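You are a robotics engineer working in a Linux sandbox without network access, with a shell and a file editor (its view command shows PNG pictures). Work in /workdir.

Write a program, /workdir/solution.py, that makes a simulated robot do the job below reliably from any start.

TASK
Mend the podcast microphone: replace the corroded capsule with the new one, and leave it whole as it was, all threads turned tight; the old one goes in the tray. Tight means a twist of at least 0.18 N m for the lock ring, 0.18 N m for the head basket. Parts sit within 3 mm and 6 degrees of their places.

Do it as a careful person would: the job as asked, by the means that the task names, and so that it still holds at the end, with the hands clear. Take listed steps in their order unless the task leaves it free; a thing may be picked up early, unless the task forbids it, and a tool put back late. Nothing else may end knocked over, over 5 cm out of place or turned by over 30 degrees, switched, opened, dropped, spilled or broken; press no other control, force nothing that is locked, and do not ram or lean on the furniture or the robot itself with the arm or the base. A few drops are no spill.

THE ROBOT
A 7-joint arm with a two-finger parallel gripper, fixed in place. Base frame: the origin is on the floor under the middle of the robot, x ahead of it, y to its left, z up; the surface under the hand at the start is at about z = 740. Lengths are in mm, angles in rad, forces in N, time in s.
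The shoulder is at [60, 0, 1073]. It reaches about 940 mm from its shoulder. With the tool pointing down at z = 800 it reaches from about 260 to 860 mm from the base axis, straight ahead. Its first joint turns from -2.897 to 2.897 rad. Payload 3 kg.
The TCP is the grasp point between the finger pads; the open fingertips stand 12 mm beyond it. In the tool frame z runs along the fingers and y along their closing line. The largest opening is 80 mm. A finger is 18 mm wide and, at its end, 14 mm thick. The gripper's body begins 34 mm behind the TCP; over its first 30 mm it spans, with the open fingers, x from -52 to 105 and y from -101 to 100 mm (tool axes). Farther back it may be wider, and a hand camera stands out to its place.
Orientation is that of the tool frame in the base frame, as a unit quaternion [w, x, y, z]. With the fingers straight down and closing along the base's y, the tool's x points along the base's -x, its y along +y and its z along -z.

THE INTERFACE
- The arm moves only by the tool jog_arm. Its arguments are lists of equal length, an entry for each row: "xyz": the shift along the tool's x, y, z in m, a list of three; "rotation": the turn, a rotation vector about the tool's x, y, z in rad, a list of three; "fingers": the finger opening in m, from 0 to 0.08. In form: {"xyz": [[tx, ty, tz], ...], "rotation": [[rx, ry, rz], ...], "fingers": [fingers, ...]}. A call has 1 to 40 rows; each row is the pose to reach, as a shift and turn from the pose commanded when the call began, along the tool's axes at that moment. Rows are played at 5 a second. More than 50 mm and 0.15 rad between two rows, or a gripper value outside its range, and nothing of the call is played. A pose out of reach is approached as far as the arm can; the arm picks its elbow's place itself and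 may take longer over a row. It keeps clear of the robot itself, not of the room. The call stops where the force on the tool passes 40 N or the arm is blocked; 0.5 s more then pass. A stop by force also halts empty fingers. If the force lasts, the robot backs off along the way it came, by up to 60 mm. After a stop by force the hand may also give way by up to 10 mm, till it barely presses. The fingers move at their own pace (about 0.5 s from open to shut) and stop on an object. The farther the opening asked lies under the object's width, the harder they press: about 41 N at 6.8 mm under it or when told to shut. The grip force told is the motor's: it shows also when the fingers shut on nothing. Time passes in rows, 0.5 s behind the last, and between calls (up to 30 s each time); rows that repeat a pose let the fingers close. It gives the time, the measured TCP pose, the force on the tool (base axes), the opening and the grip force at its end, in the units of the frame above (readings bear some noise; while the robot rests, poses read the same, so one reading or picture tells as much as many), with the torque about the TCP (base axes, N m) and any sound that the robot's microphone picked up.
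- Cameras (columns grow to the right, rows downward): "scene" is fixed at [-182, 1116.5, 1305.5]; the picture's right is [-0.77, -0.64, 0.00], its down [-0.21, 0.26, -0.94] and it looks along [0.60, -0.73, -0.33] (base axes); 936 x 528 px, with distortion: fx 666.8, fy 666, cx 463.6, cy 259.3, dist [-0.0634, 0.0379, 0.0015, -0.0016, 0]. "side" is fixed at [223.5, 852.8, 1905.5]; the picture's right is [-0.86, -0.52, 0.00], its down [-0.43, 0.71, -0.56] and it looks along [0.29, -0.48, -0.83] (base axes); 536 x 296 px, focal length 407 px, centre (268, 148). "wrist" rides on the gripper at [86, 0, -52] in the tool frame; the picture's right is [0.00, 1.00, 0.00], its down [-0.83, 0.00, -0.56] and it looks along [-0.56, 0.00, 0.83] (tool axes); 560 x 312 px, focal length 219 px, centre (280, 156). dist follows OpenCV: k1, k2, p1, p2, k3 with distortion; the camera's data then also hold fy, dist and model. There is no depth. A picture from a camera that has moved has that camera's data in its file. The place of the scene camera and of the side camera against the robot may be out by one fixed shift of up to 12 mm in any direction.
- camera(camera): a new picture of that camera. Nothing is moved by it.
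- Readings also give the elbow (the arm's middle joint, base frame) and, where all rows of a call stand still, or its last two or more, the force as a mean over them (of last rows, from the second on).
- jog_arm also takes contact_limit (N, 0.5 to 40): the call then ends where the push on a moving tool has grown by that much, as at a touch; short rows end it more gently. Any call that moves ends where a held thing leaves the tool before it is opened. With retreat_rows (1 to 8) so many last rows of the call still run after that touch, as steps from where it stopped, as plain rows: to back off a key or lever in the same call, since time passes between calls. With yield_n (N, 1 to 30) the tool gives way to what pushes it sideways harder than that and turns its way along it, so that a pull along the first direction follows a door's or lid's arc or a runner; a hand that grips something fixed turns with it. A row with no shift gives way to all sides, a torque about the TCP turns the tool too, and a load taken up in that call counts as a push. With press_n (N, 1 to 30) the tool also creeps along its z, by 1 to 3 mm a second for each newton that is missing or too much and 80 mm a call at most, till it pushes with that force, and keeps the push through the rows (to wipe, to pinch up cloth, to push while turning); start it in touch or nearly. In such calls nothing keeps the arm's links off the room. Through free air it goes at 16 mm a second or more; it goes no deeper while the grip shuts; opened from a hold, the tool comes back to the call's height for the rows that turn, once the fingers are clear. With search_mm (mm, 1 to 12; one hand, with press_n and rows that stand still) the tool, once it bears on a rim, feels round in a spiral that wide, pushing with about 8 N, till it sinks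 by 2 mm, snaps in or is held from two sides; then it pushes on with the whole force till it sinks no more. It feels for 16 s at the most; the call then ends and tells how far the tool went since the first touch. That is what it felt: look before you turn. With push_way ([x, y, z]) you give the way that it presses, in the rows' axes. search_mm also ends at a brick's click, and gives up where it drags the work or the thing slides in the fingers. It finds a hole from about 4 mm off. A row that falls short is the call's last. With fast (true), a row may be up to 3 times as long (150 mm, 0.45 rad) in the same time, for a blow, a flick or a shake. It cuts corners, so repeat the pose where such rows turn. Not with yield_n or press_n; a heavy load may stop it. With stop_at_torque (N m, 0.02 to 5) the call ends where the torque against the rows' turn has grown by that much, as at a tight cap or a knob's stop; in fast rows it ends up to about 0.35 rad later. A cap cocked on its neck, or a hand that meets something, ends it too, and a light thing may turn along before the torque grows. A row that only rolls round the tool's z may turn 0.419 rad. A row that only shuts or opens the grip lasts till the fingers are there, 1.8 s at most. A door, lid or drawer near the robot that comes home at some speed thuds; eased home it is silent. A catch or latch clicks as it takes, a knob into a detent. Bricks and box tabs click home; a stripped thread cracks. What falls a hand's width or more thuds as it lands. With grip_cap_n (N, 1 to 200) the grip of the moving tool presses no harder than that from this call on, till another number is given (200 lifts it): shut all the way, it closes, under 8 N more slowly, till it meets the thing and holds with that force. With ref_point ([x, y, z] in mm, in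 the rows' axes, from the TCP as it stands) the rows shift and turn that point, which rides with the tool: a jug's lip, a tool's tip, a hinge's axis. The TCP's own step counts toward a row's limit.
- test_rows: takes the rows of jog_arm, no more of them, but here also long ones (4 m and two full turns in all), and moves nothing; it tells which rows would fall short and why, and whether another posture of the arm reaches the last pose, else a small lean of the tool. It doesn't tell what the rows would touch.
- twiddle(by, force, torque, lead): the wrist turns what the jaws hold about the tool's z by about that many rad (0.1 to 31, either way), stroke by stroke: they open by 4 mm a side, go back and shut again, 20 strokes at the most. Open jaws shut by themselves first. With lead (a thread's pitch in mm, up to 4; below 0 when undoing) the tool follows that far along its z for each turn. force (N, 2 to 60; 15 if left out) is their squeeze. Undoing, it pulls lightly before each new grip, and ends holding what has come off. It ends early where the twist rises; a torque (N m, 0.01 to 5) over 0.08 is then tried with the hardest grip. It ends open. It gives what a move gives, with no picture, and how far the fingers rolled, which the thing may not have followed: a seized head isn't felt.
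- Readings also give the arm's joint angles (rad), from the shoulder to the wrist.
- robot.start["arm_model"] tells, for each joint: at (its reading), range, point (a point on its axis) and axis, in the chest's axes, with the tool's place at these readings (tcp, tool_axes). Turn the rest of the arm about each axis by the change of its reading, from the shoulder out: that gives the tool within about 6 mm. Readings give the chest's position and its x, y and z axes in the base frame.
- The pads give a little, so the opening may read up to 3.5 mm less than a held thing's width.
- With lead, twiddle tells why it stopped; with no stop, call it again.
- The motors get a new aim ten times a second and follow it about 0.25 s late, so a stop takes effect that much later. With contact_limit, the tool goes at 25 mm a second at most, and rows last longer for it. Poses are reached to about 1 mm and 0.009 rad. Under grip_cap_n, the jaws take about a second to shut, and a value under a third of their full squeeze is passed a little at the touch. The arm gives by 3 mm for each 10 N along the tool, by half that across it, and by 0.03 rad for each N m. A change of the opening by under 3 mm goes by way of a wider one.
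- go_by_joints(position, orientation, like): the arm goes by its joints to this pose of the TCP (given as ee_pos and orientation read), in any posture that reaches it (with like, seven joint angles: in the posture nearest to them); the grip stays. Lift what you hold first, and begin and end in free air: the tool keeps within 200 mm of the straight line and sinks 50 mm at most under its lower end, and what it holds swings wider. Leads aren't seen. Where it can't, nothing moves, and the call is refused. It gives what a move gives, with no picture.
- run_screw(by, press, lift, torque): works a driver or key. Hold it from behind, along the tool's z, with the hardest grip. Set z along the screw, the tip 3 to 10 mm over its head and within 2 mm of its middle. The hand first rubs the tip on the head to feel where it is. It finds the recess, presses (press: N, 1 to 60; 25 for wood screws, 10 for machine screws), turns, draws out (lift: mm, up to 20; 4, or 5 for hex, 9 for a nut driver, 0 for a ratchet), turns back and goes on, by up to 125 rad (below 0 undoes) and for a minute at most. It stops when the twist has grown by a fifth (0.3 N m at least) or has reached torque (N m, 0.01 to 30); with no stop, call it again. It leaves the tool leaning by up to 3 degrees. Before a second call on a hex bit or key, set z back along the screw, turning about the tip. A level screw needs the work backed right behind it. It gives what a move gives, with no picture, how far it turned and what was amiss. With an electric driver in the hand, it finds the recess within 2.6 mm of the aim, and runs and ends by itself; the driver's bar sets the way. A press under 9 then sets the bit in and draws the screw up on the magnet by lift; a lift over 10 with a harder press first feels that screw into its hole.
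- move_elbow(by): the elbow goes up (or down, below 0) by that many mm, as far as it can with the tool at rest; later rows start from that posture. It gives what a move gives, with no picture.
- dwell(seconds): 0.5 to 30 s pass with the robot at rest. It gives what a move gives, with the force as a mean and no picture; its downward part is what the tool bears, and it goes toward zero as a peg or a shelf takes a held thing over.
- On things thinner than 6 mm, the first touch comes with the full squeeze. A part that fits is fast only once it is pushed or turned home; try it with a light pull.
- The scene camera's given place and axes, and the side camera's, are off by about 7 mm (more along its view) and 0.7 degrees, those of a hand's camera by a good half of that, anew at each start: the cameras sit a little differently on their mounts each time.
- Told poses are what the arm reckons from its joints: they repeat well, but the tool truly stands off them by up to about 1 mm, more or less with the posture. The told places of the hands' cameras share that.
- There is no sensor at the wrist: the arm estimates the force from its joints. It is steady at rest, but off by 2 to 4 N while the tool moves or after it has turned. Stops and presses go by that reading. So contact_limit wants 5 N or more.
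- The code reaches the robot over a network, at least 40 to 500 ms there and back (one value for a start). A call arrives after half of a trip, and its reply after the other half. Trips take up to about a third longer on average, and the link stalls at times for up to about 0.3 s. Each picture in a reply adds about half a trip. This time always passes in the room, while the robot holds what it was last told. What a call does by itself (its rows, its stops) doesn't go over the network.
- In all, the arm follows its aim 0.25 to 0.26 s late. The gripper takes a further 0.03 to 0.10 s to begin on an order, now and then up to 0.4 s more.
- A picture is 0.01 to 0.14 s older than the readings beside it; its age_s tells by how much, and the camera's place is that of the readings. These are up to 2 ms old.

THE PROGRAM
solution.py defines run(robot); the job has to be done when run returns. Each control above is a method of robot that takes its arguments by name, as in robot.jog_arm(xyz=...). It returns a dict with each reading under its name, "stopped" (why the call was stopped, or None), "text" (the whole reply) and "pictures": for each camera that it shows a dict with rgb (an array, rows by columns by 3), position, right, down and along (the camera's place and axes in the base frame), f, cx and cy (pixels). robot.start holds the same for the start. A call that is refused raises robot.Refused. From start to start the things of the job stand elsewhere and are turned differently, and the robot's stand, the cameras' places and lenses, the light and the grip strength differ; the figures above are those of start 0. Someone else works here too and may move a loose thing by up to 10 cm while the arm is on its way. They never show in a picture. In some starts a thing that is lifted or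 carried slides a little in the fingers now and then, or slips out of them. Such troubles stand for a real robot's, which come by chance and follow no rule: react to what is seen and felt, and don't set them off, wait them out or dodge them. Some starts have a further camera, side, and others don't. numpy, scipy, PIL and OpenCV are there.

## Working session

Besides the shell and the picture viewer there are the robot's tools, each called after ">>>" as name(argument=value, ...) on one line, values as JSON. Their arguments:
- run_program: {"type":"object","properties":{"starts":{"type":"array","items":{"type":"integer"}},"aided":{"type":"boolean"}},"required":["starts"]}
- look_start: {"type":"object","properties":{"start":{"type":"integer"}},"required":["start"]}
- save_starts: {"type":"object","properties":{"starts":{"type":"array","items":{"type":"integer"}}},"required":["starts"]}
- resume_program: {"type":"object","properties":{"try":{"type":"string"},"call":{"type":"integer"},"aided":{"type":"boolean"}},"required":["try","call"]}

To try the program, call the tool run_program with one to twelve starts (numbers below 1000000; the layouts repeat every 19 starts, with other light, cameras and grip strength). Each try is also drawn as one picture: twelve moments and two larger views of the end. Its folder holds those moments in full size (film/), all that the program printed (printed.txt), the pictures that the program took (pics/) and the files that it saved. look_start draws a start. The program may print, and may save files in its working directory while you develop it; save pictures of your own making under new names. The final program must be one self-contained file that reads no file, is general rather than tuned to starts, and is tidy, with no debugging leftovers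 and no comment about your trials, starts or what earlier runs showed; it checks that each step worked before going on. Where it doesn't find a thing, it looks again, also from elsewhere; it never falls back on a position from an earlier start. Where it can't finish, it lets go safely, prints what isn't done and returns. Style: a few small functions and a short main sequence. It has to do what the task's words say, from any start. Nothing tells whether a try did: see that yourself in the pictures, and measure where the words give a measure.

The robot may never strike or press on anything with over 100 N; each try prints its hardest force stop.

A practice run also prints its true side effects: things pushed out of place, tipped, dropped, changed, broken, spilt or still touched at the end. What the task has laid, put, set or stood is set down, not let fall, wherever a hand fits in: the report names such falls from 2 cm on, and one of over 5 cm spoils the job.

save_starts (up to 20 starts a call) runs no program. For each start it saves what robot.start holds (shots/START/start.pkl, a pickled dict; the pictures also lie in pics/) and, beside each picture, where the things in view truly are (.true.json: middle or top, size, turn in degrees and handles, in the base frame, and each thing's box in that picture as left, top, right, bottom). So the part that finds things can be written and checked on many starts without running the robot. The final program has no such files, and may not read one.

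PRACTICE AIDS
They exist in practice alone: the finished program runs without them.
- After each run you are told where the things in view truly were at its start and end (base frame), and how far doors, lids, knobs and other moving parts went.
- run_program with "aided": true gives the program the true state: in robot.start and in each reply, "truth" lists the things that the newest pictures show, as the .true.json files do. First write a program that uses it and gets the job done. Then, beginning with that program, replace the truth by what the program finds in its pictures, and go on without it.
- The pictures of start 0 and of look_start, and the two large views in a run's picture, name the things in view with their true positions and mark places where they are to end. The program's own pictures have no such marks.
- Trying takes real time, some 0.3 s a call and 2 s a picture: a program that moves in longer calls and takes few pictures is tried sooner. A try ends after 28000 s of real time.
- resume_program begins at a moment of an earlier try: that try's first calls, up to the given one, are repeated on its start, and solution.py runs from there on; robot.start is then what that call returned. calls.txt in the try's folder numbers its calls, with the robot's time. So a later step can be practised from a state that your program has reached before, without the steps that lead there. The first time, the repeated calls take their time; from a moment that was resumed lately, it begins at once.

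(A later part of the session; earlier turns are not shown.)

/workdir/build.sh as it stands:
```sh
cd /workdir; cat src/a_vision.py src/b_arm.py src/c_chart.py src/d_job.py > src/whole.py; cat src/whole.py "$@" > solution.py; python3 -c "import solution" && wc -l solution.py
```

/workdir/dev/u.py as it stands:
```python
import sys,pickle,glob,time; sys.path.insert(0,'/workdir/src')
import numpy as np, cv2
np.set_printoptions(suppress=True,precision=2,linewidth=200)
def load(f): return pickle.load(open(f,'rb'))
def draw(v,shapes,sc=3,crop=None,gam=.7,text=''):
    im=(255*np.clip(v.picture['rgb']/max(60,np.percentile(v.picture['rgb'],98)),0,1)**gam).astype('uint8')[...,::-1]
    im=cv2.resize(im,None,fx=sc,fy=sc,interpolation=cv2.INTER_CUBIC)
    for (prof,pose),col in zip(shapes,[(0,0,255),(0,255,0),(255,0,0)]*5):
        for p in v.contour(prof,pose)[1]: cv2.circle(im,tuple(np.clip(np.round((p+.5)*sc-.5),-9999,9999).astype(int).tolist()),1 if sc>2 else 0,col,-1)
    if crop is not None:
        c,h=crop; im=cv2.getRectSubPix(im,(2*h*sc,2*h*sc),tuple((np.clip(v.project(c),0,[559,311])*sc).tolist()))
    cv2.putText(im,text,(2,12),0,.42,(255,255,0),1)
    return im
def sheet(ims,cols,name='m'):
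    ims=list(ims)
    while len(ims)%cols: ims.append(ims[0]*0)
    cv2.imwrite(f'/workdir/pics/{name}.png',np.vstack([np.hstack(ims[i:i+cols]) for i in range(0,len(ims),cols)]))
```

>>> run_program(starts=[1121,1122,1123,1124,1125,1126,1127,1128,1130,1131], aided=true)

```text
start 1121: the program ran to its end; ended at 1261 s after 590 calls; force stops 0; side effects: none; picture: runs/045_start1121/film.png
truly, at the start (base frame, mm): new capsule middle [514.0, 475.0, 772.0], turned -63.0 degrees; head basket middle [530.0, 310.0, 846.0], turned -90.0 degrees; tray top [530.0, 20.0, 758.0], turned -90.0 degrees; red scrap tray middle [530.0, 20.0, 765.0], turned -90.0 degrees
truly, at the end (base frame, mm): new capsule middle [529.0, 310.0, 841.0], turned -124.0 degrees; head basket middle [530.0, 310.0, 846.0], turned 147.0 degrees; corroded capsule middle [530.0, 20.0, 771.0], turned 177.0 degrees; tray top [530.0, 20.0, 758.0], turned -90.0 degrees; podcast microphone middle [530.0, 310.0, 793.0], turned -90.0 degrees; beige kit board middle [580.0, 310.0, 753.0], turned -90.0 degrees; microphone leaflet middle [850.0, 356.0, 873.0], turned -89.0 degrees; red scrap tray middle [530.0, 20.0, 765.0], turned -90.0 degrees
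DROP lock ring ([589.0, 399.0, 760.0], 180); DROP corroded capsule ([615.0, 265.0, 767.0], 97); DROP new capsule ([620.0, 333.0, 767.0], 97); the hand couldn't get where it was sent; the microphone is mended

start 1122: the program ran to its end; ended at 584 s after 274 calls; force stops 0; side effects: none; picture: runs/045_start1122/film.png
truly, at the start (base frame, mm): new capsule middle [628.0, 509.0, 772.0], turned 60.0 degrees; head basket middle [680.0, 260.0, 846.0], turned -90.0 degrees; tray top [680.0, -30.0, 758.0], turned -90.0 degrees
truly, at the end (base frame, mm): new capsule middle [628.0, 509.0, 772.0], turned 60.0 degrees; foam insert middle [680.0, 419.0, 768.0], turned -79.0 degrees; lock ring middle [698.0, 692.0, 759.0], turned -114.0 degrees; head basket middle [780.0, 79.0, 786.0], turned 124.0 degrees; corroded capsule middle [680.0, 260.0, 841.0], turned -90.0 degrees; tray top [680.0, -30.0, 758.0], turned -90.0 degrees; yellow t-shirt middle [700.0, 794.0, 775.0], its own corners (two of the hem, then the upper outer ends) [[694.0, 714.0, 742.0], [677.0, 789.0, 741.0], [798.0, 810.0, 741.0], [627.0, 733.0, 743.0]], the middle of its top edge [752.0, 886.0, 742.0], 17% lying open; podcast microphone middle [680.0, 260.0, 793.0], turned -90.0 degrees; beige kit board middle [730.0, 260.0, 753.0], turned -90.0 degrees
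DROP lock ring ([698.0, 692.0, 759.0], 90); the hand couldn't get where it was sent; the lock ring is nowhere to be seen; it is out of the arm's reach; it is out of the arm's reach; it is out of the arm's reach; it is out of the arm's reach; it is out of the arm's reach; it is out of the arm's reach; it is out of the arm's reach; it is out of the arm's reach; it is out of the arm's reach; not done: take off the lock ring, put the corroded capsule in the tray, fit the new capsule, fit the lock ring, check that the new capsule is locked i

start 1123: the program ran to its end; ended at 971 s after 546 calls; force stops 0; side effects: none; picture: runs/045_start1123/film.png
truly, at the start (base frame, mm): new capsule middle [736.0, 451.0, 772.0], turned 52.0 degrees; head basket middle [680.0, 310.0, 846.0], turned -90.0 degrees; tray top [680.0, 20.0, 758.0], turned -90.0 degrees; red scrap tray middle [680.0, 20.0, 765.0], turned -90.0 degrees
truly, at the end (base frame, mm): new capsule middle [680.0, 310.0, 841.0], turned -80.0 degrees; head basket middle [680.0, 310.0, 846.0], turned 61.0 degrees; corroded capsule middle [679.0, 20.0, 776.0], turned -103.0 degrees; tray top [680.0, 20.0, 758.0], turned -90.0 degrees; podcast microphone middle [680.0, 310.0, 793.0], turned -90.0 degrees; beige kit board middle [730.0, 310.0, 753.0], turned -90.0 degrees; microphone leaflet middle [1001.0, 314.0, 873.0], turned -89.0 degrees; red scrap tray middle [680.0, 20.0, 765.0], turned -90.0 degrees
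DROP head basket ([529.0, 477.0, 765.0], 91); DROP new capsule ([494.0, 279.0, 753.0], 97); the microphone is mended

start 1124: the program ran to its end; ended at 1227 s after 625 calls; force stops 0; side effects: none; picture: runs/045_start1124/film.png
truly, at the start (base frame, mm): new capsule middle [682.0, 613.0, 772.0], turned 151.0 degrees; head basket middle [630.0, 360.0, 846.0], turned -90.0 degrees; tray top [630.0, 70.0, 758.0], turned -90.0 degrees; podcast microphone middle [630.0, 360.0, 793.0], turned -90.0 degrees; red scrap tray middle [630.0, 70.0, 765.0], turned -90.0 degrees; beige kit board middle [680.0, 360.0, 753.0], turned -90.0 degrees
truly, at the end (base frame, mm): new capsule middle [630.0, 360.0, 841.0], turned 90.0 degrees; head basket middle [630.0, 360.0, 846.0], turned 140.0 degrees; corroded capsule middle [631.0, 70.0, 776.0], turned -120.0 degrees; tray top [630.0, 70.0, 758.0], turned -90.0 degrees; podcast microphone middle [630.0, 360.0, 793.0], turned -90.0 degrees; beige kit board middle [680.0, 360.0, 753.0], turned -90.0 degrees; red scrap tray middle [630.0, 70.0, 765.0], turned -90.0 degrees; microphone leaflet middle [955.0, 461.0, 873.0], turned -93.0 degrees
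DROP foam insert ([345.0, 342.0, 758.0], 90); DROP new capsule ([588.0, 430.0, 767.0], 97); the hand couldn't get where it was sent; it slipped out of the fingers; the microphone is mended

start 1125: the program ran to its end; ended at 1016 s after 466 calls; force stops 0; side effects: none; picture: runs/045_start1125/film.png
truly, at the start (base frame, mm): new capsule middle [609.0, 540.0, 772.0], turned 153.0 degrees; head basket middle [530.0, 360.0, 846.0], turned -90.0 degrees; tray top [530.0, 70.0, 758.0], turned -90.0 degrees; podcast microphone middle [530.0, 360.0, 793.0], turned -90.0 degrees; beige kit board middle [580.0, 360.0, 753.0], turned -90.0 degrees
truly, at the end (base frame, mm): new capsule middle [530.0, 360.0, 841.0], turned 142.0 degrees; head basket middle [530.0, 360.0, 846.0], turned 136.0 degrees; corroded capsule middle [530.0, 70.0, 776.0], turned -119.0 degrees; tray top [530.0, 70.0, 758.0], turned -90.0 degrees; podcast microphone middle [530.0, 360.0, 793.0], turned -90.0 degrees; beige kit board middle [580.0, 360.0, 753.0], turned -90.0 degrees; red scrap tray middle [530.0, 70.0, 765.0], turned -90.0 degrees; microphone leaflet middle [873.0, 329.0, 873.0], turned -90.0 degrees
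DROP foam insert ([675.0, 491.0, 768.0], 180); DROP lock ring ([628.0, 306.0, 760.0], 0); the microphone is mended

start 1126: the program ran to its end; ended at 1060 s after 530 calls; force stops 0; side effects: none; picture: runs/045_start1126/film.png
truly, at the start (base frame, mm): new capsule middle [550.0, 641.0, 772.0], turned -80.0 degrees; head basket middle [530.0, 310.0, 846.0], turned -90.0 degrees; tray top [530.0, 20.0, 758.0], turned -90.0 degrees; podcast microphone middle [530.0, 310.0, 793.0], turned -90.0 degrees; beige kit board middle [580.0, 310.0, 753.0], turned -90.0 degrees
truly, at the end (base frame, mm): new capsule middle [529.0, 309.0, 841.0], turned 131.0 degrees; head basket middle [530.0, 310.0, 846.0], turned 106.0 degrees; corroded capsule middle [530.0, 20.0, 776.0], turned -110.0 degrees; tray top [530.0, 20.0, 758.0], turned -90.0 degrees; podcast microphone middle [530.0, 310.0, 793.0], turned -90.0 degrees; beige kit board middle [580.0, 310.0, 753.0], turned -90.0 degrees; red scrap tray middle [530.0, 20.0, 765.0], turned -90.0 degrees; microphone leaflet middle [873.0, 294.0, 873.0], turned -91.0 degrees
DROP head basket ([393.0, 206.0, 772.0], 180); DROP new capsule ([634.0, 104.0, 767.0], 97); the microphone is mended

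start 1127: the program ran to its end; ended at 3139 s after 1071 calls; force stops 0; side effects: dm ring on the floor; picture: runs/045_start1127/film.png
truly, at the start (base frame, mm): new capsule middle [668.0, 489.0, 772.0], turned 91.0 degrees; head basket middle [630.0, 360.0, 846.0], turned -90.0 degrees; tray top [630.0, 70.0, 758.0], turned -90.0 degrees; red scrap tray middle [630.0, 70.0, 765.0], turned -90.0 degrees
truly, at the end (base frame, mm): new capsule middle [668.0, 489.0, 772.0], turned 91.0 degrees; foam insert middle [589.0, 200.0, 768.0], turned -102.0 degrees; head basket middle [728.0, 179.0, 786.0], turned -143.0 degrees; corroded capsule middle [630.0, 360.0, 841.0], turned -89.0 degrees; tray top [630.0, 70.0, 758.0], turned -90.0 degrees; podcast microphone middle [630.0, 360.0, 793.0], turned -90.0 degrees; beige kit board middle [680.0, 360.0, 753.0], turned -90.0 degrees; red scrap tray middle [630.0, 70.0, 765.0], turned -90.0 degrees; microphone leaflet middle [967.0, 321.0, 873.0], turned -94.0 degrees
DROP head basket ([617.0, 359.0, 879.0], 26); the hand couldn't get where it was sent; the head basket is nowhere to be seen; the head basket is nowhere to be seen; the hand couldn't get where it was sent; DROP lock ring ([57.0, 936.0, 19.0], 90); the hand couldn't get where it was sent; the lock ring is nowhere to be seen; the lock ring is nowhere to be seen; the lock ring is nowhere to be seen; the lock ring is nowhere to be seen; the lock ring is nowhere to be seen; not done: take off the lock ring, put the corroded capsule in the tray, fit the new capsule, fit the lock ring, check that the new capsule is locked i

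start 1128: the program ran to its end; ended at 964 s after 527 calls; force stops 0; side effects: none; picture: runs/045_start1128/film.png
truly, at the start (base frame, mm): new capsule middle [648.0, 495.0, 772.0], turned 94.0 degrees; head basket middle [580.0, 260.0, 846.0], turned -90.0 degrees; tray top [580.0, -30.0, 758.0], turned -90.0 degrees; red scrap tray middle [580.0, -30.0, 765.0], turned -90.0 degrees
truly, at the end (base frame, mm): new capsule middle [581.0, 260.0, 841.0], turned 77.0 degrees; head basket middle [580.0, 260.0, 846.0], turned -114.0 degrees; corroded capsule middle [580.0, -30.0, 776.0], turned -108.0 degrees; tray top [580.0, -30.0, 758.0], turned -90.0 degrees; podcast microphone middle [580.0, 260.0, 793.0], turned -90.0 degrees; beige kit board middle [630.0, 260.0, 753.0], turned -90.0 degrees; red scrap tray middle [580.0, -30.0, 765.0], turned -90.0 degrees; microphone leaflet middle [941.0, 288.0, 873.0], turned -86.0 degrees
DROP head basket ([801.0, 235.0, 781.0], 36); the fingers missed the head basket; something is in the arm's way; something is in the arm's way; the microphone is mended

start 1130: the program ran to its end; ended at 972 s after 505 calls; force stops 0; side effects: none; picture: runs/045_start1130/film.png
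truly, at the start (base frame, mm): new capsule middle [516.0, 619.0, 772.0], turned 45.0 degrees; head basket middle [530.0, 410.0, 846.0], turned -90.0 degrees; tray top [530.0, 120.0, 758.0], turned -90.0 degrees; red scrap tray middle [530.0, 120.0, 765.0], turned -90.0 degrees
truly, at the end (base frame, mm): new capsule middle [529.0, 410.0, 841.0], turned 32.0 degrees; head basket middle [529.0, 411.0, 846.0], turned 138.0 degrees; corroded capsule middle [530.0, 118.0, 776.0], turned -104.0 degrees; tray top [530.0, 120.0, 758.0], turned -90.0 degrees; podcast microphone middle [529.0, 411.0, 793.0], turned -92.0 degrees; beige kit board middle [580.0, 410.0, 753.0], turned -90.0 degrees; microphone leaflet middle [854.0, 449.0, 873.0], turned -88.0 degrees; red scrap tray middle [530.0, 120.0, 765.0], turned -90.0 degrees
DROP lock ring ([267.0, 440.0, 746.0], 180); the microphone is mended

start 1131: the program ran to its end; ended at 1147 s after 531 calls; force stops 0; side effects: none; picture: runs/045_start1131/film.png
truly, at the start (base frame, mm): new capsule middle [594.0, 565.0, 772.0], turned -117.0 degrees; head basket middle [530.0, 260.0, 846.0], turned -90.0 degrees; tray top [530.0, -30.0, 758.0], turned -90.0 degrees; red scrap tray middle [530.0, -30.0, 765.0], turned -90.0 degrees; podcast microphone middle [530.0, 260.0, 793.0], turned -90.0 degrees; beige kit board middle [580.0, 260.0, 753.0], turned -90.0 degrees
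truly, at the end (base frame, mm): new capsule middle [530.0, 259.0, 841.0], turned -135.0 degrees; head basket middle [530.0, 260.0, 846.0], turned -7.0 degrees; corroded capsule middle [530.0, -31.0, 776.0], turned -133.0 degrees; tray top [530.0, -30.0, 758.0], turned -90.0 degrees; podcast microphone middle [530.0, 260.0, 793.0], turned -90.0 degrees; beige kit board middle [580.0, 260.0, 753.0], turned -90.0 degrees; red scrap tray middle [530.0, -30.0, 765.0], turned -90.0 degrees; microphone leaflet middle [857.0, 368.0, 873.0], turned -88.0 degrees
DROP head basket ([284.0, 211.0, 772.0], 0); the hand couldn't get where it was sent; the hand couldn't get where it was sent; the hand couldn't get where it was sent; DROP corroded capsule ([522.0, 256.0, 851.0], 0); the microphone is mended
```

```bash
cd /workdir; cp -r src dev/src_045; sh build.sh; awk 'length>115' solution.py; grep -n -i -E "truth|pickle|open\(|debug|start [0-9]|trial|DROP[S ]|sleep" solution.py; python3 -m pyflakes solution.py 2>&1 | head; python3 - <<'E'
import ast,re
s=open('/workdir/solution.py').read(); t=ast.parse(s)
for n in ast.walk(t):
    if isinstance(n,ast.FunctionDef):
        if len(re.findall(r'\b'+n.name+r'\b',s))<2 : print('unused?',n.name)
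        if n.end_lineno-n.lineno>20: print('long',n.name,n.end_lineno-n.lineno+1)
for n in re.findall(r'^([A-Z_]+)\b.*=',s,re.M):
    if len(re.findall(r'\b'+n+r'\b',s))<2: print('unused const',n)
E
grep -n "def close_on" solution.py; sed -n '/def close_on/,/def resistance/p' solution.py; sed -n '/^def lock_in/,$p' solution.py
```

```text
1086 solution.py
391:    def in_the_open(self, point):
692:            if self.first_chart.in_the_open(point):
867:        """The torque against a slight further turn: by how much its reading drops as the fingers open."""
python3.13: No module named pyflakes
long outline 25
long __init__ 22
long inspect 22
799:    def close_on(self, part):
    def close_on(self, part):
        self.arm.fingers(0, grip_cap_n=part.squeeze)
        width = part.width(self.arm.hand)
        if not width - 5 < self.arm.width < max(width, 2 * part.profile[:, 0].max()) + 3:
            raise Setback(f"the fingers missed the {part.name}")

    def take_hold(self, part, hand):
        if self.gap(part) == np.inf:
            self.tried_grips.append(hand)
        self.arm.fingers(part.width(hand) + 2 * PLAY + 1)
        self.arm.go(raised(hand, HOVER - 8), within=2)
        try:
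            self.arm.go(hand, 5, within=0.4, contact_limit=10)
        except Setback:                   # flat ends can still be gripped with a finger over the board's edge
            if not by_ends(part.pose.axis @ self.arm.axes) or np.linalg.norm(self.arm.tcp - hand.tcp) > 14:
                raise
            self.arm.go(raised(self.arm.hand, 1))
        self.close_on(part)

    def release(self):
        if self.arm.opening == 0:
            self.arm.fingers(self.arm.width + 2 * PLAY)

    def clings(self, part):
        """Whether a part that was let go hangs on one of the fingers instead of staying below."""
        axes = self.arm.axes
        centre, axis = self.arm.tcp + axes @ self.in_hand.centre, axes @ self.in_hand.axis
        guesses = [(axis, centre + [shift]) for shift in (PLAY * axes[:, 1], -PLAY * axes[:, 1], -HOVER * UP)]
        pose = self.recognise(part, [self.look()], guesses, ([2, 2, 2, 0, 0, 0],), 0.3)
        return pose is not None and pose.centre[2] > centre[2] - HOVER / 2

    def let_go(self):
        """Open the fingers and rise. A part that comes up with them is put back and wiped off."""
        arm, hand, part = self.arm, self.arm.hand, self.held
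        self.held = None
        self.release()
        arm.go(raised(hand, HOVER), 10)
        for wipe in (5, 7, 9):
            if not part or not self.clings(part):
                return
            print(f"setback: the {part.name} clings to a finger")
            arm.go(raised(hand, 6), 5, contact_limit=8)
            arm.move(raised(hand, -wipe), 1.2, contact_limit=5)
            arm.go(raised(hand, HOVER), 10)

    def grip_anew(self, part, twist):
        """Let go of a part on its thread, swing the wrist back and grip again."""
        arm, height = self.arm, self.arm.tcp[2]
        self.release()
        arm.roll(arm.twist(arm.hand) - twist, step=0.4)
        arm.go(Hand(np.r_[self.foot[:2], height], arm.bearing(self.foot) + twist, 0), within=0.4)
        self.close_on(part)

    def unscrew(self, part):
        """Turn till a light pull lifts the part off: in long strokes, and in short ones at the thread's end."""
        arm = self.arm
        squeeze, to_spin = (part.squeeze, THREAD / LEAD) if self.gap(part) < SEATED else (LIGHT, 0)
        for _ in range(12):
            if arm.move(raised(arm.hand, 7), 0.6, contact_limit=7, grip_cap_n=part.squeeze):
                return
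            if arm.twist(arm.hand) > DO_UP_FROM - 0.5:
                self.grip_anew(part, UNDO_FROM)
            stroke = min(DO_UP_FROM - arm.twist(arm.hand), max(to_spin, 0) + 0.7)
            arm.roll(-stroke, -stroke * (LEAD + 0.14), grip_cap_n=squeeze)
            squeeze, to_spin = LIGHT, to_spin - stroke
        raise Setback(f"the {part.name} doesn't come off")

    def resistance(self):
def lock_in(fitter, capsule, ring):
    """Goal: the capsule stands out of the tight ring. If it doesn't, both go on anew."""
    fitter.approach(ring, DO_UP_FROM)
    seated = Pose(fitter.foot + capsule.seat * UP, UP)
    if support_for([fitter.look()], CROWN, seated) > 0.36 and ring.tight:
        return True
    ring.tight = False
    if not all(carry_out(fitter, *step) for step in ((take_off, ring), (fit, capsule), (fit, ring))):
        raise Setback(f"the {capsule.name} isn't locked in")


def withdraw(fitter, by):
    return fitter.arm.move(raised(fitter.arm.hand, by))


def carry_out(fitter, step, *subjects, tries=14):
    """Repeat a step till it finds its goal met; False if it never does."""
    for _ in range(tries):
        try:
            fitter.free_hand()
            if step(fitter, *subjects):
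                return True
        except (Setback, fitter.robot.Refused) as trouble:
            print("setback:", trouble)
            fitter.arm.rest()
    return False


def run(robot):
    old = Part("corroded capsule", CAPSULE, (0.65, 0.35), seat=87, hold=7, squeeze=30)
    new = Part("new capsule", CAPSULE, (0.0, 0.0), seat=87, hold=7, squeeze=30)
    ring = Part("lock ring", RING, (0.2, 0.9), seat=79, hold=4.5, squeeze=200, threaded=True)
    foam = Part("foam insert", FOAM, (0.15, 1.25), seat=99, hold=11, squeeze=12)
    basket = Part("head basket", BASKET, (-0.05, -0.15), seat=92, hold=11, squeeze=21, threaded=True)
    fitter = Fitter(robot, [old, new, ring, foam, basket])
    steps = [("find the microphone", Bench.calibrate, [old, ring, foam, basket]),
             ("find the new capsule", Bench.search, new),
             *((f"take off the {part.name}", take_off, part) for part in (basket, foam, ring)),
             ("put the corroded capsule in the tray", scrap, old),
             *((f"fit the {part.name}", fit, part) for part in (new, ring)),
             ("check that the new capsule is locked in", lock_in, new, ring),
             *((f"fit the {part.name}", fit, part) for part in (foam, basket))]
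    while steps and carry_out(fitter, *steps[0][1:]):
        steps.pop(0)
    carry_out(fitter, withdraw, 80, tries=3)
    print("not done: " + ", ".join(name for name, *_ in steps) if steps else "the microphone is mended")
```

>>> run_program(starts=[56,57,58,59,60,61,62,63,64,65])

```text
start 56: the program ran to its end; ended at 777 s after 422 calls; force stops 0; side effects: none; picture: runs/046_start56/film.png
truly, at the start (base frame, mm): new capsule middle [569.0, 529.0, 772.0], turned -40.0 degrees; head basket middle [530.0, 310.0, 846.0], turned -90.0 degrees; tray top [530.0, 20.0, 758.0], turned -90.0 degrees
truly, at the end (base frame, mm): new capsule middle [529.0, 310.0, 841.0], turned -53.0 degrees; head basket middle [530.0, 310.0, 846.0], turned 139.0 degrees; corroded capsule middle [530.0, 20.0, 776.0], turned -121.0 degrees; tray top [530.0, 20.0, 758.0], turned -90.0 degrees; podcast microphone middle [530.0, 310.0, 793.0], turned -90.0 degrees; beige kit board middle [580.0, 310.0, 753.0], turned -90.0 degrees; red scrap tray middle [530.0, 20.0, 765.0], turned -90.0 degrees; microphone leaflet middle [863.0, 245.0, 873.0], turned -93.0 degrees
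the lock ring is tight: 0.38 N m
the head basket is tight: 0.50 N m
the microphone is mended

start 57: the program ran to its end; ended at 732 s after 432 calls; force stops 0; side effects: none; picture: runs/046_start57/film.png
truly, at the start (base frame, mm): new capsule middle [514.0, 475.0, 772.0], turned -63.0 degrees; head basket middle [530.0, 310.0, 846.0], turned -90.0 degrees; tray top [530.0, 20.0, 758.0], turned -90.0 degrees; red scrap tray middle [530.0, 20.0, 765.0], turned -90.0 degrees
truly, at the end (base frame, mm): new capsule middle [531.0, 310.0, 841.0], turned -75.0 degrees; head basket middle [531.0, 310.0, 846.0], turned 139.0 degrees; corroded capsule middle [530.0, 19.0, 776.0], turned -121.0 degrees; tray top [530.0, 20.0, 758.0], turned -90.0 degrees; podcast microphone middle [531.0, 310.0, 793.0], turned -90.0 degrees; beige kit board middle [580.0, 310.0, 753.0], turned -90.0 degrees; microphone leaflet middle [850.0, 356.0, 873.0], turned -89.0 degrees; red scrap tray middle [530.0, 20.0, 765.0], turned -90.0 degrees
the lock ring is tight: 0.53 N m
the head basket is tight: 0.69 N m
the microphone is mended

start 58: the program ran to its end; ended at 929 s after 473 calls; force stops 0; side effects: none; picture: runs/046_start58/film.png
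truly, at the start (base frame, mm): new capsule middle [628.0, 509.0, 772.0], turned 60.0 degrees; head basket middle [680.0, 260.0, 846.0], turned -90.0 degrees; tray top [680.0, -30.0, 758.0], turned -90.0 degrees; podcast microphone middle [680.0, 260.0, 793.0], turned -90.0 degrees; beige kit board middle [730.0, 260.0, 753.0], turned -90.0 degrees; red scrap tray middle [680.0, -30.0, 765.0], turned -90.0 degrees
truly, at the end (base frame, mm): new capsule middle [680.0, 259.0, 841.0], turned -143.0 degrees; head basket middle [681.0, 260.0, 846.0], turned 138.0 degrees; corroded capsule middle [681.0, -30.0, 776.0], turned -103.0 degrees; tray top [680.0, -30.0, 758.0], turned -90.0 degrees; podcast microphone middle [681.0, 260.0, 793.0], turned -90.0 degrees; beige kit board middle [730.0, 260.0, 753.0], turned -90.0 degrees; red scrap tray middle [680.0, -30.0, 765.0], turned -90.0 degrees; microphone leaflet middle [1025.0, 279.0, 873.0], turned -92.0 degrees
setback: the hand couldn't get where it was sent
the lock ring is tight: 0.45 N m
the head basket is tight: 0.62 N m
the microphone is mended

start 59: the program ran to its end; ended at 952 s after 484 calls; force stops 0; side effects: none; picture: runs/046_start59/film.png
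truly, at the start (base frame, mm): new capsule middle [736.0, 451.0, 772.0], turned 52.0 degrees; head basket middle [680.0, 310.0, 846.0], turned -90.0 degrees; tray top [680.0, 20.0, 758.0], turned -90.0 degrees; podcast microphone middle [680.0, 310.0, 793.0], turned -90.0 degrees
truly, at the end (base frame, mm): new capsule middle [681.0, 309.0, 841.0], turned 146.0 degrees; head basket middle [681.0, 309.0, 846.0], turned 141.0 degrees; corroded capsule middle [681.0, 20.0, 776.0], turned -115.0 degrees; tray top [680.0, 20.0, 758.0], turned -90.0 degrees; podcast microphone middle [681.0, 309.0, 793.0], turned -90.0 degrees; beige kit board middle [730.0, 310.0, 753.0], turned -90.0 degrees; microphone leaflet middle [1001.0, 314.0, 873.0], turned -89.0 degrees; red scrap tray middle [680.0, 20.0, 765.0], turned -90.0 degrees
setback: the hand couldn't get where it was sent
the lock ring is tight: 0.59 N m
the head basket is tight: 0.55 N m
the microphone is mended

start 60: the program ran to its end; ended at 803 s after 460 calls; force stops 0; side effects: none; picture: runs/046_start60/film.png
truly, at the start (base frame, mm): new capsule middle [682.0, 613.0, 772.0], turned 151.0 degrees; head basket middle [630.0, 360.0, 846.0], turned -90.0 degrees; tray top [630.0, 70.0, 758.0], turned -90.0 degrees; red scrap tray middle [630.0, 70.0, 765.0], turned -90.0 degrees
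truly, at the end (base frame, mm): new capsule middle [629.0, 360.0, 841.0], turned 47.0 degrees; head basket middle [630.0, 360.0, 846.0], turned 140.0 degrees; corroded capsule middle [627.0, 71.0, 771.0], turned -18.0 degrees; tray top [630.0, 70.0, 758.0], turned -90.0 degrees; podcast microphone middle [630.0, 360.0, 793.0], turned -90.0 degrees; beige kit board middle [680.0, 360.0, 753.0], turned -90.0 degrees; red scrap tray middle [630.0, 70.0, 765.0], turned -90.0 degrees; microphone leaflet middle [955.0, 461.0, 873.0], turned -93.0 degrees
setback: it slipped out of the fingers
setback: the hand couldn't get where it was sent
the lock ring is tight: 0.65 N m
the head basket is tight: 0.41 N m
the microphone is mended

start 61: the program ran to its end; ended at 885 s after 506 calls; force stops 2, the hardest at 40 N; side effects: none; picture: runs/046_start61/film.png
truly, at the start (base frame, mm): new capsule middle [609.0, 540.0, 772.0], turned 153.0 degrees; head basket middle [530.0, 360.0, 846.0], turned -90.0 degrees; tray top [530.0, 70.0, 758.0], turned -90.0 degrees; red scrap tray middle [530.0, 70.0, 765.0], turned -90.0 degrees; podcast microphone middle [530.0, 360.0, 793.0], turned -90.0 degrees
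truly, at the end (base frame, mm): new capsule middle [531.0, 360.0, 841.0], turned 146.0 degrees; head basket middle [531.0, 361.0, 846.0], turned -91.0 degrees; corroded capsule middle [533.0, 70.0, 776.0], turned -120.0 degrees; tray top [530.0, 70.0, 758.0], turned -90.0 degrees; podcast microphone middle [531.0, 361.0, 793.0], turned -91.0 degrees; beige kit board middle [580.0, 360.0, 753.0], turned -90.0 degrees; red scrap tray middle [530.0, 70.0, 765.0], turned -90.0 degrees; microphone leaflet middle [873.0, 329.0, 873.0], turned -90.0 degrees
setback: the fingers missed the lock ring
setback: the fingers missed the lock ring
the lock ring is tight: 0.44 N m
the head basket is tight: 0.86 N m
the microphone is mended

start 62: the program ran to its end; ended at 672 s after 394 calls; force stops 0; side effects: none; picture: runs/046_start62/film.png
truly, at the start (base frame, mm): new capsule middle [550.0, 641.0, 772.0], turned -80.0 degrees; head basket middle [530.0, 310.0, 846.0], turned -90.0 degrees; tray top [530.0, 20.0, 758.0], turned -90.0 degrees
truly, at the end (base frame, mm): new capsule middle [529.0, 310.0, 841.0], turned -112.0 degrees; head basket middle [530.0, 310.0, 846.0], turned 130.0 degrees; corroded capsule middle [530.0, 20.0, 776.0], turned -121.0 degrees; tray top [530.0, 20.0, 758.0], turned -90.0 degrees; podcast microphone middle [530.0, 310.0, 793.0], turned -91.0 degrees; beige kit board middle [580.0, 310.0, 753.0], turned -90.0 degrees; red scrap tray middle [530.0, 20.0, 765.0], turned -90.0 degrees; microphone leaflet middle [873.0, 294.0, 873.0], turned -91.0 degrees
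the lock ring is tight: 0.44 N m
the head basket is tight: 0.47 N m
the microphone is mended

start 63: the program ran to its end; ended at 844 s after 478 calls; force stops 0; side effects: none; picture: runs/046_start63/film.png
truly, at the start (base frame, mm): new capsule middle [668.0, 489.0, 772.0], turned 91.0 degrees; head basket middle [630.0, 360.0, 846.0], turned -90.0 degrees; tray top [630.0, 70.0, 758.0], turned -90.0 degrees; red scrap tray middle [630.0, 70.0, 765.0], turned -90.0 degrees; podcast microphone middle [630.0, 360.0, 793.0], turned -90.0 degrees; beige kit board middle [680.0, 360.0, 753.0], turned -90.0 degrees
truly, at the end (base frame, mm): new capsule middle [630.0, 361.0, 841.0], turned 69.0 degrees; head basket middle [630.0, 361.0, 846.0], turned 139.0 degrees; corroded capsule middle [631.0, 70.0, 776.0], turned -104.0 degrees; tray top [630.0, 70.0, 758.0], turned -90.0 degrees; podcast microphone middle [630.0, 361.0, 793.0], turned -90.0 degrees; beige kit board middle [680.0, 360.0, 753.0], turned -90.0 degrees; red scrap tray middle [630.0, 70.0, 765.0], turned -90.0 degrees; microphone leaflet middle [967.0, 321.0, 873.0], turned -94.0 degrees
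the lock ring is tight: 0.36 N m
the head basket is tight: 0.42 N m
the microphone is mended

start 64: the program ran to its end; ended at 811 s after 403 calls; force stops 0; side effects: none; picture: runs/046_start64/film.png
truly, at the start (base frame, mm): new capsule middle [648.0, 495.0, 772.0], turned 94.0 degrees; head basket middle [580.0, 260.0, 846.0], turned -90.0 degrees; tray top [580.0, -30.0, 758.0], turned -90.0 degrees
truly, at the end (base frame, mm): new capsule middle [581.0, 260.0, 841.0], turned 89.0 degrees; head basket middle [581.0, 261.0, 846.0], turned 140.0 degrees; corroded capsule middle [581.0, -30.0, 776.0], turned -108.0 degrees; tray top [580.0, -30.0, 758.0], turned -90.0 degrees; podcast microphone middle [581.0, 261.0, 793.0], turned -90.0 degrees; beige kit board middle [630.0, 260.0, 753.0], turned -90.0 degrees; microphone leaflet middle [908.0, 289.0, 873.0], turned -90.0 degrees; red scrap tray middle [580.0, -30.0, 765.0], turned -90.0 degrees
the lock ring is tight: 0.46 N m
the head basket is tight: 0.43 N m
the microphone is mended

start 65: the program ran to its end; ended at 869 s after 442 calls; force stops 0; side effects: none; picture: runs/046_start65/film.png
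truly, at the start (base frame, mm): new capsule middle [507.0, 718.0, 753.0], turned 5.0 degrees; head basket middle [530.0, 310.0, 846.0], turned -90.0 degrees; tray top [530.0, 20.0, 758.0], turned -90.0 degrees; podcast microphone middle [530.0, 310.0, 793.0], turned -90.0 degrees; beige kit board middle [580.0, 310.0, 753.0], turned -90.0 degrees; red scrap tray middle [530.0, 20.0, 765.0], turned -90.0 degrees
truly, at the end (base frame, mm): new capsule middle [529.0, 310.0, 841.0], turned 176.0 degrees; head basket middle [529.0, 309.0, 846.0], turned 136.0 degrees; corroded capsule middle [528.0, 20.0, 776.0], turned -109.0 degrees; tray top [530.0, 20.0, 758.0], turned -90.0 degrees; podcast microphone middle [529.0, 309.0, 793.0], turned -90.0 degrees; beige kit board middle [580.0, 310.0, 753.0], turned -90.0 degrees; microphone leaflet middle [856.0, 337.0, 873.0], turned -87.0 degrees; red scrap tray middle [530.0, 20.0, 765.0], turned -90.0 degrees
the lock ring is tight: 0.36 N m
the head basket is tight: 0.74 N m
the microphone is mended
```

```bash
cd /workdir; cat dev/t18.py; cat runs/046_start61/printed.txt; grep -v "s jog_arm$" runs/046_start61/calls.txt | grep -v camera | head; for r in 58 59 60; do echo $r; grep -v "s jog_arm$" runs/046_start$r/calls.txt | grep -v camera; done; ls runs/046_start61/pics | head -8; ls runs/046_start61/pics | wc -l
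```

```text
from u import *
d,a,b=sys.argv[1],int(sys.argv[2]),int(sys.argv[3])
C=[l.split() for l in open(f'../runs/{d}/calls.txt') if l.strip().endswith('camera')]
F=sorted(glob.glob(f'../runs/{d}/pics/*_wrist.png'))[1:]; ims=[]
for c,f in zip(C,F):
    if a<=float(c[1])<=b:
        im=cv2.imread(f); im=(255*np.clip(im/np.percentile(im,98),0,1)**.7).astype('uint8'); im=cv2.resize(im,None,fx=float(sys.argv[4]),fy=float(sys.argv[4])); cv2.putText(im,c[1],(2,14),0,.5,(255,255,0),1); ims.append(im)
sheet(ims,int(3/float(sys.argv[4])))
setback: the fingers missed the lock ring
setback: the fingers missed the lock ring
the lock ring is tight: 0.44 N m
the head basket is tight: 0.86 N m
the microphone is mended
230 389.9 s dwell
244 408.8 s dwell
58
214 427.4 s go_by_joints
215 429.1 s dwell
59
210 423.6 s go_by_joints
211 425.4 s dwell
60
179 318.2 s dwell
213 382.4 s dwell
000_scene.json
000_scene.png
000_side.json
000_side.png
000_wrist.json
000_wrist.png
003_wrist.json
003_wrist.png
162
```

View /workdir/runs/046_start61/film.png

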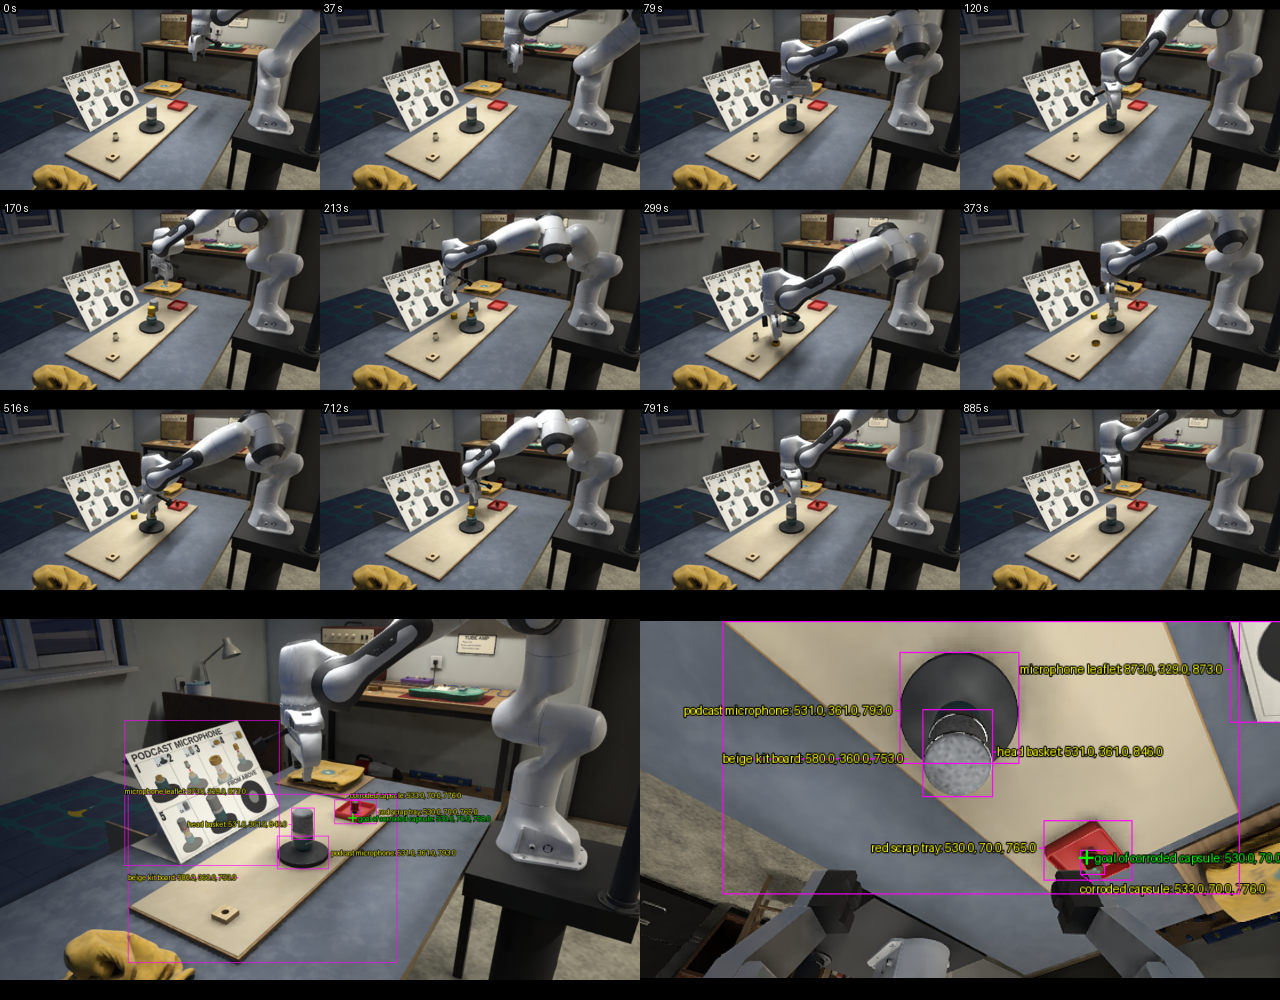

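```bash
cd /workdir; cat build.sh; cp solution.py /tmp/sol_now.py; wc -l solution.py; ls; ls -d */ | head; ls -d $(dirname $(find . -maxdepth 3 -type d -name '046_start61'))/046_start61/*
```

```text
cd /workdir; cat src/a_vision.py src/b_arm.py src/c_chart.py src/d_job.py > src/whole.py; cat src/whole.py "$@" > solution.py; python3 -c "import solution" && wc -l solution.py
1086 solution.py
build.sh
dev
pics
runs
shots
solution.py
src
start0
summ.py
dev/
pics/
runs/
shots/
src/
start0/
./runs/046_start61/calls.txt
./runs/046_start61/film
./runs/046_start61/film.png
./runs/046_start61/pics
./runs/046_start61/printed.txt
./runs/046_start61/solution.py
```

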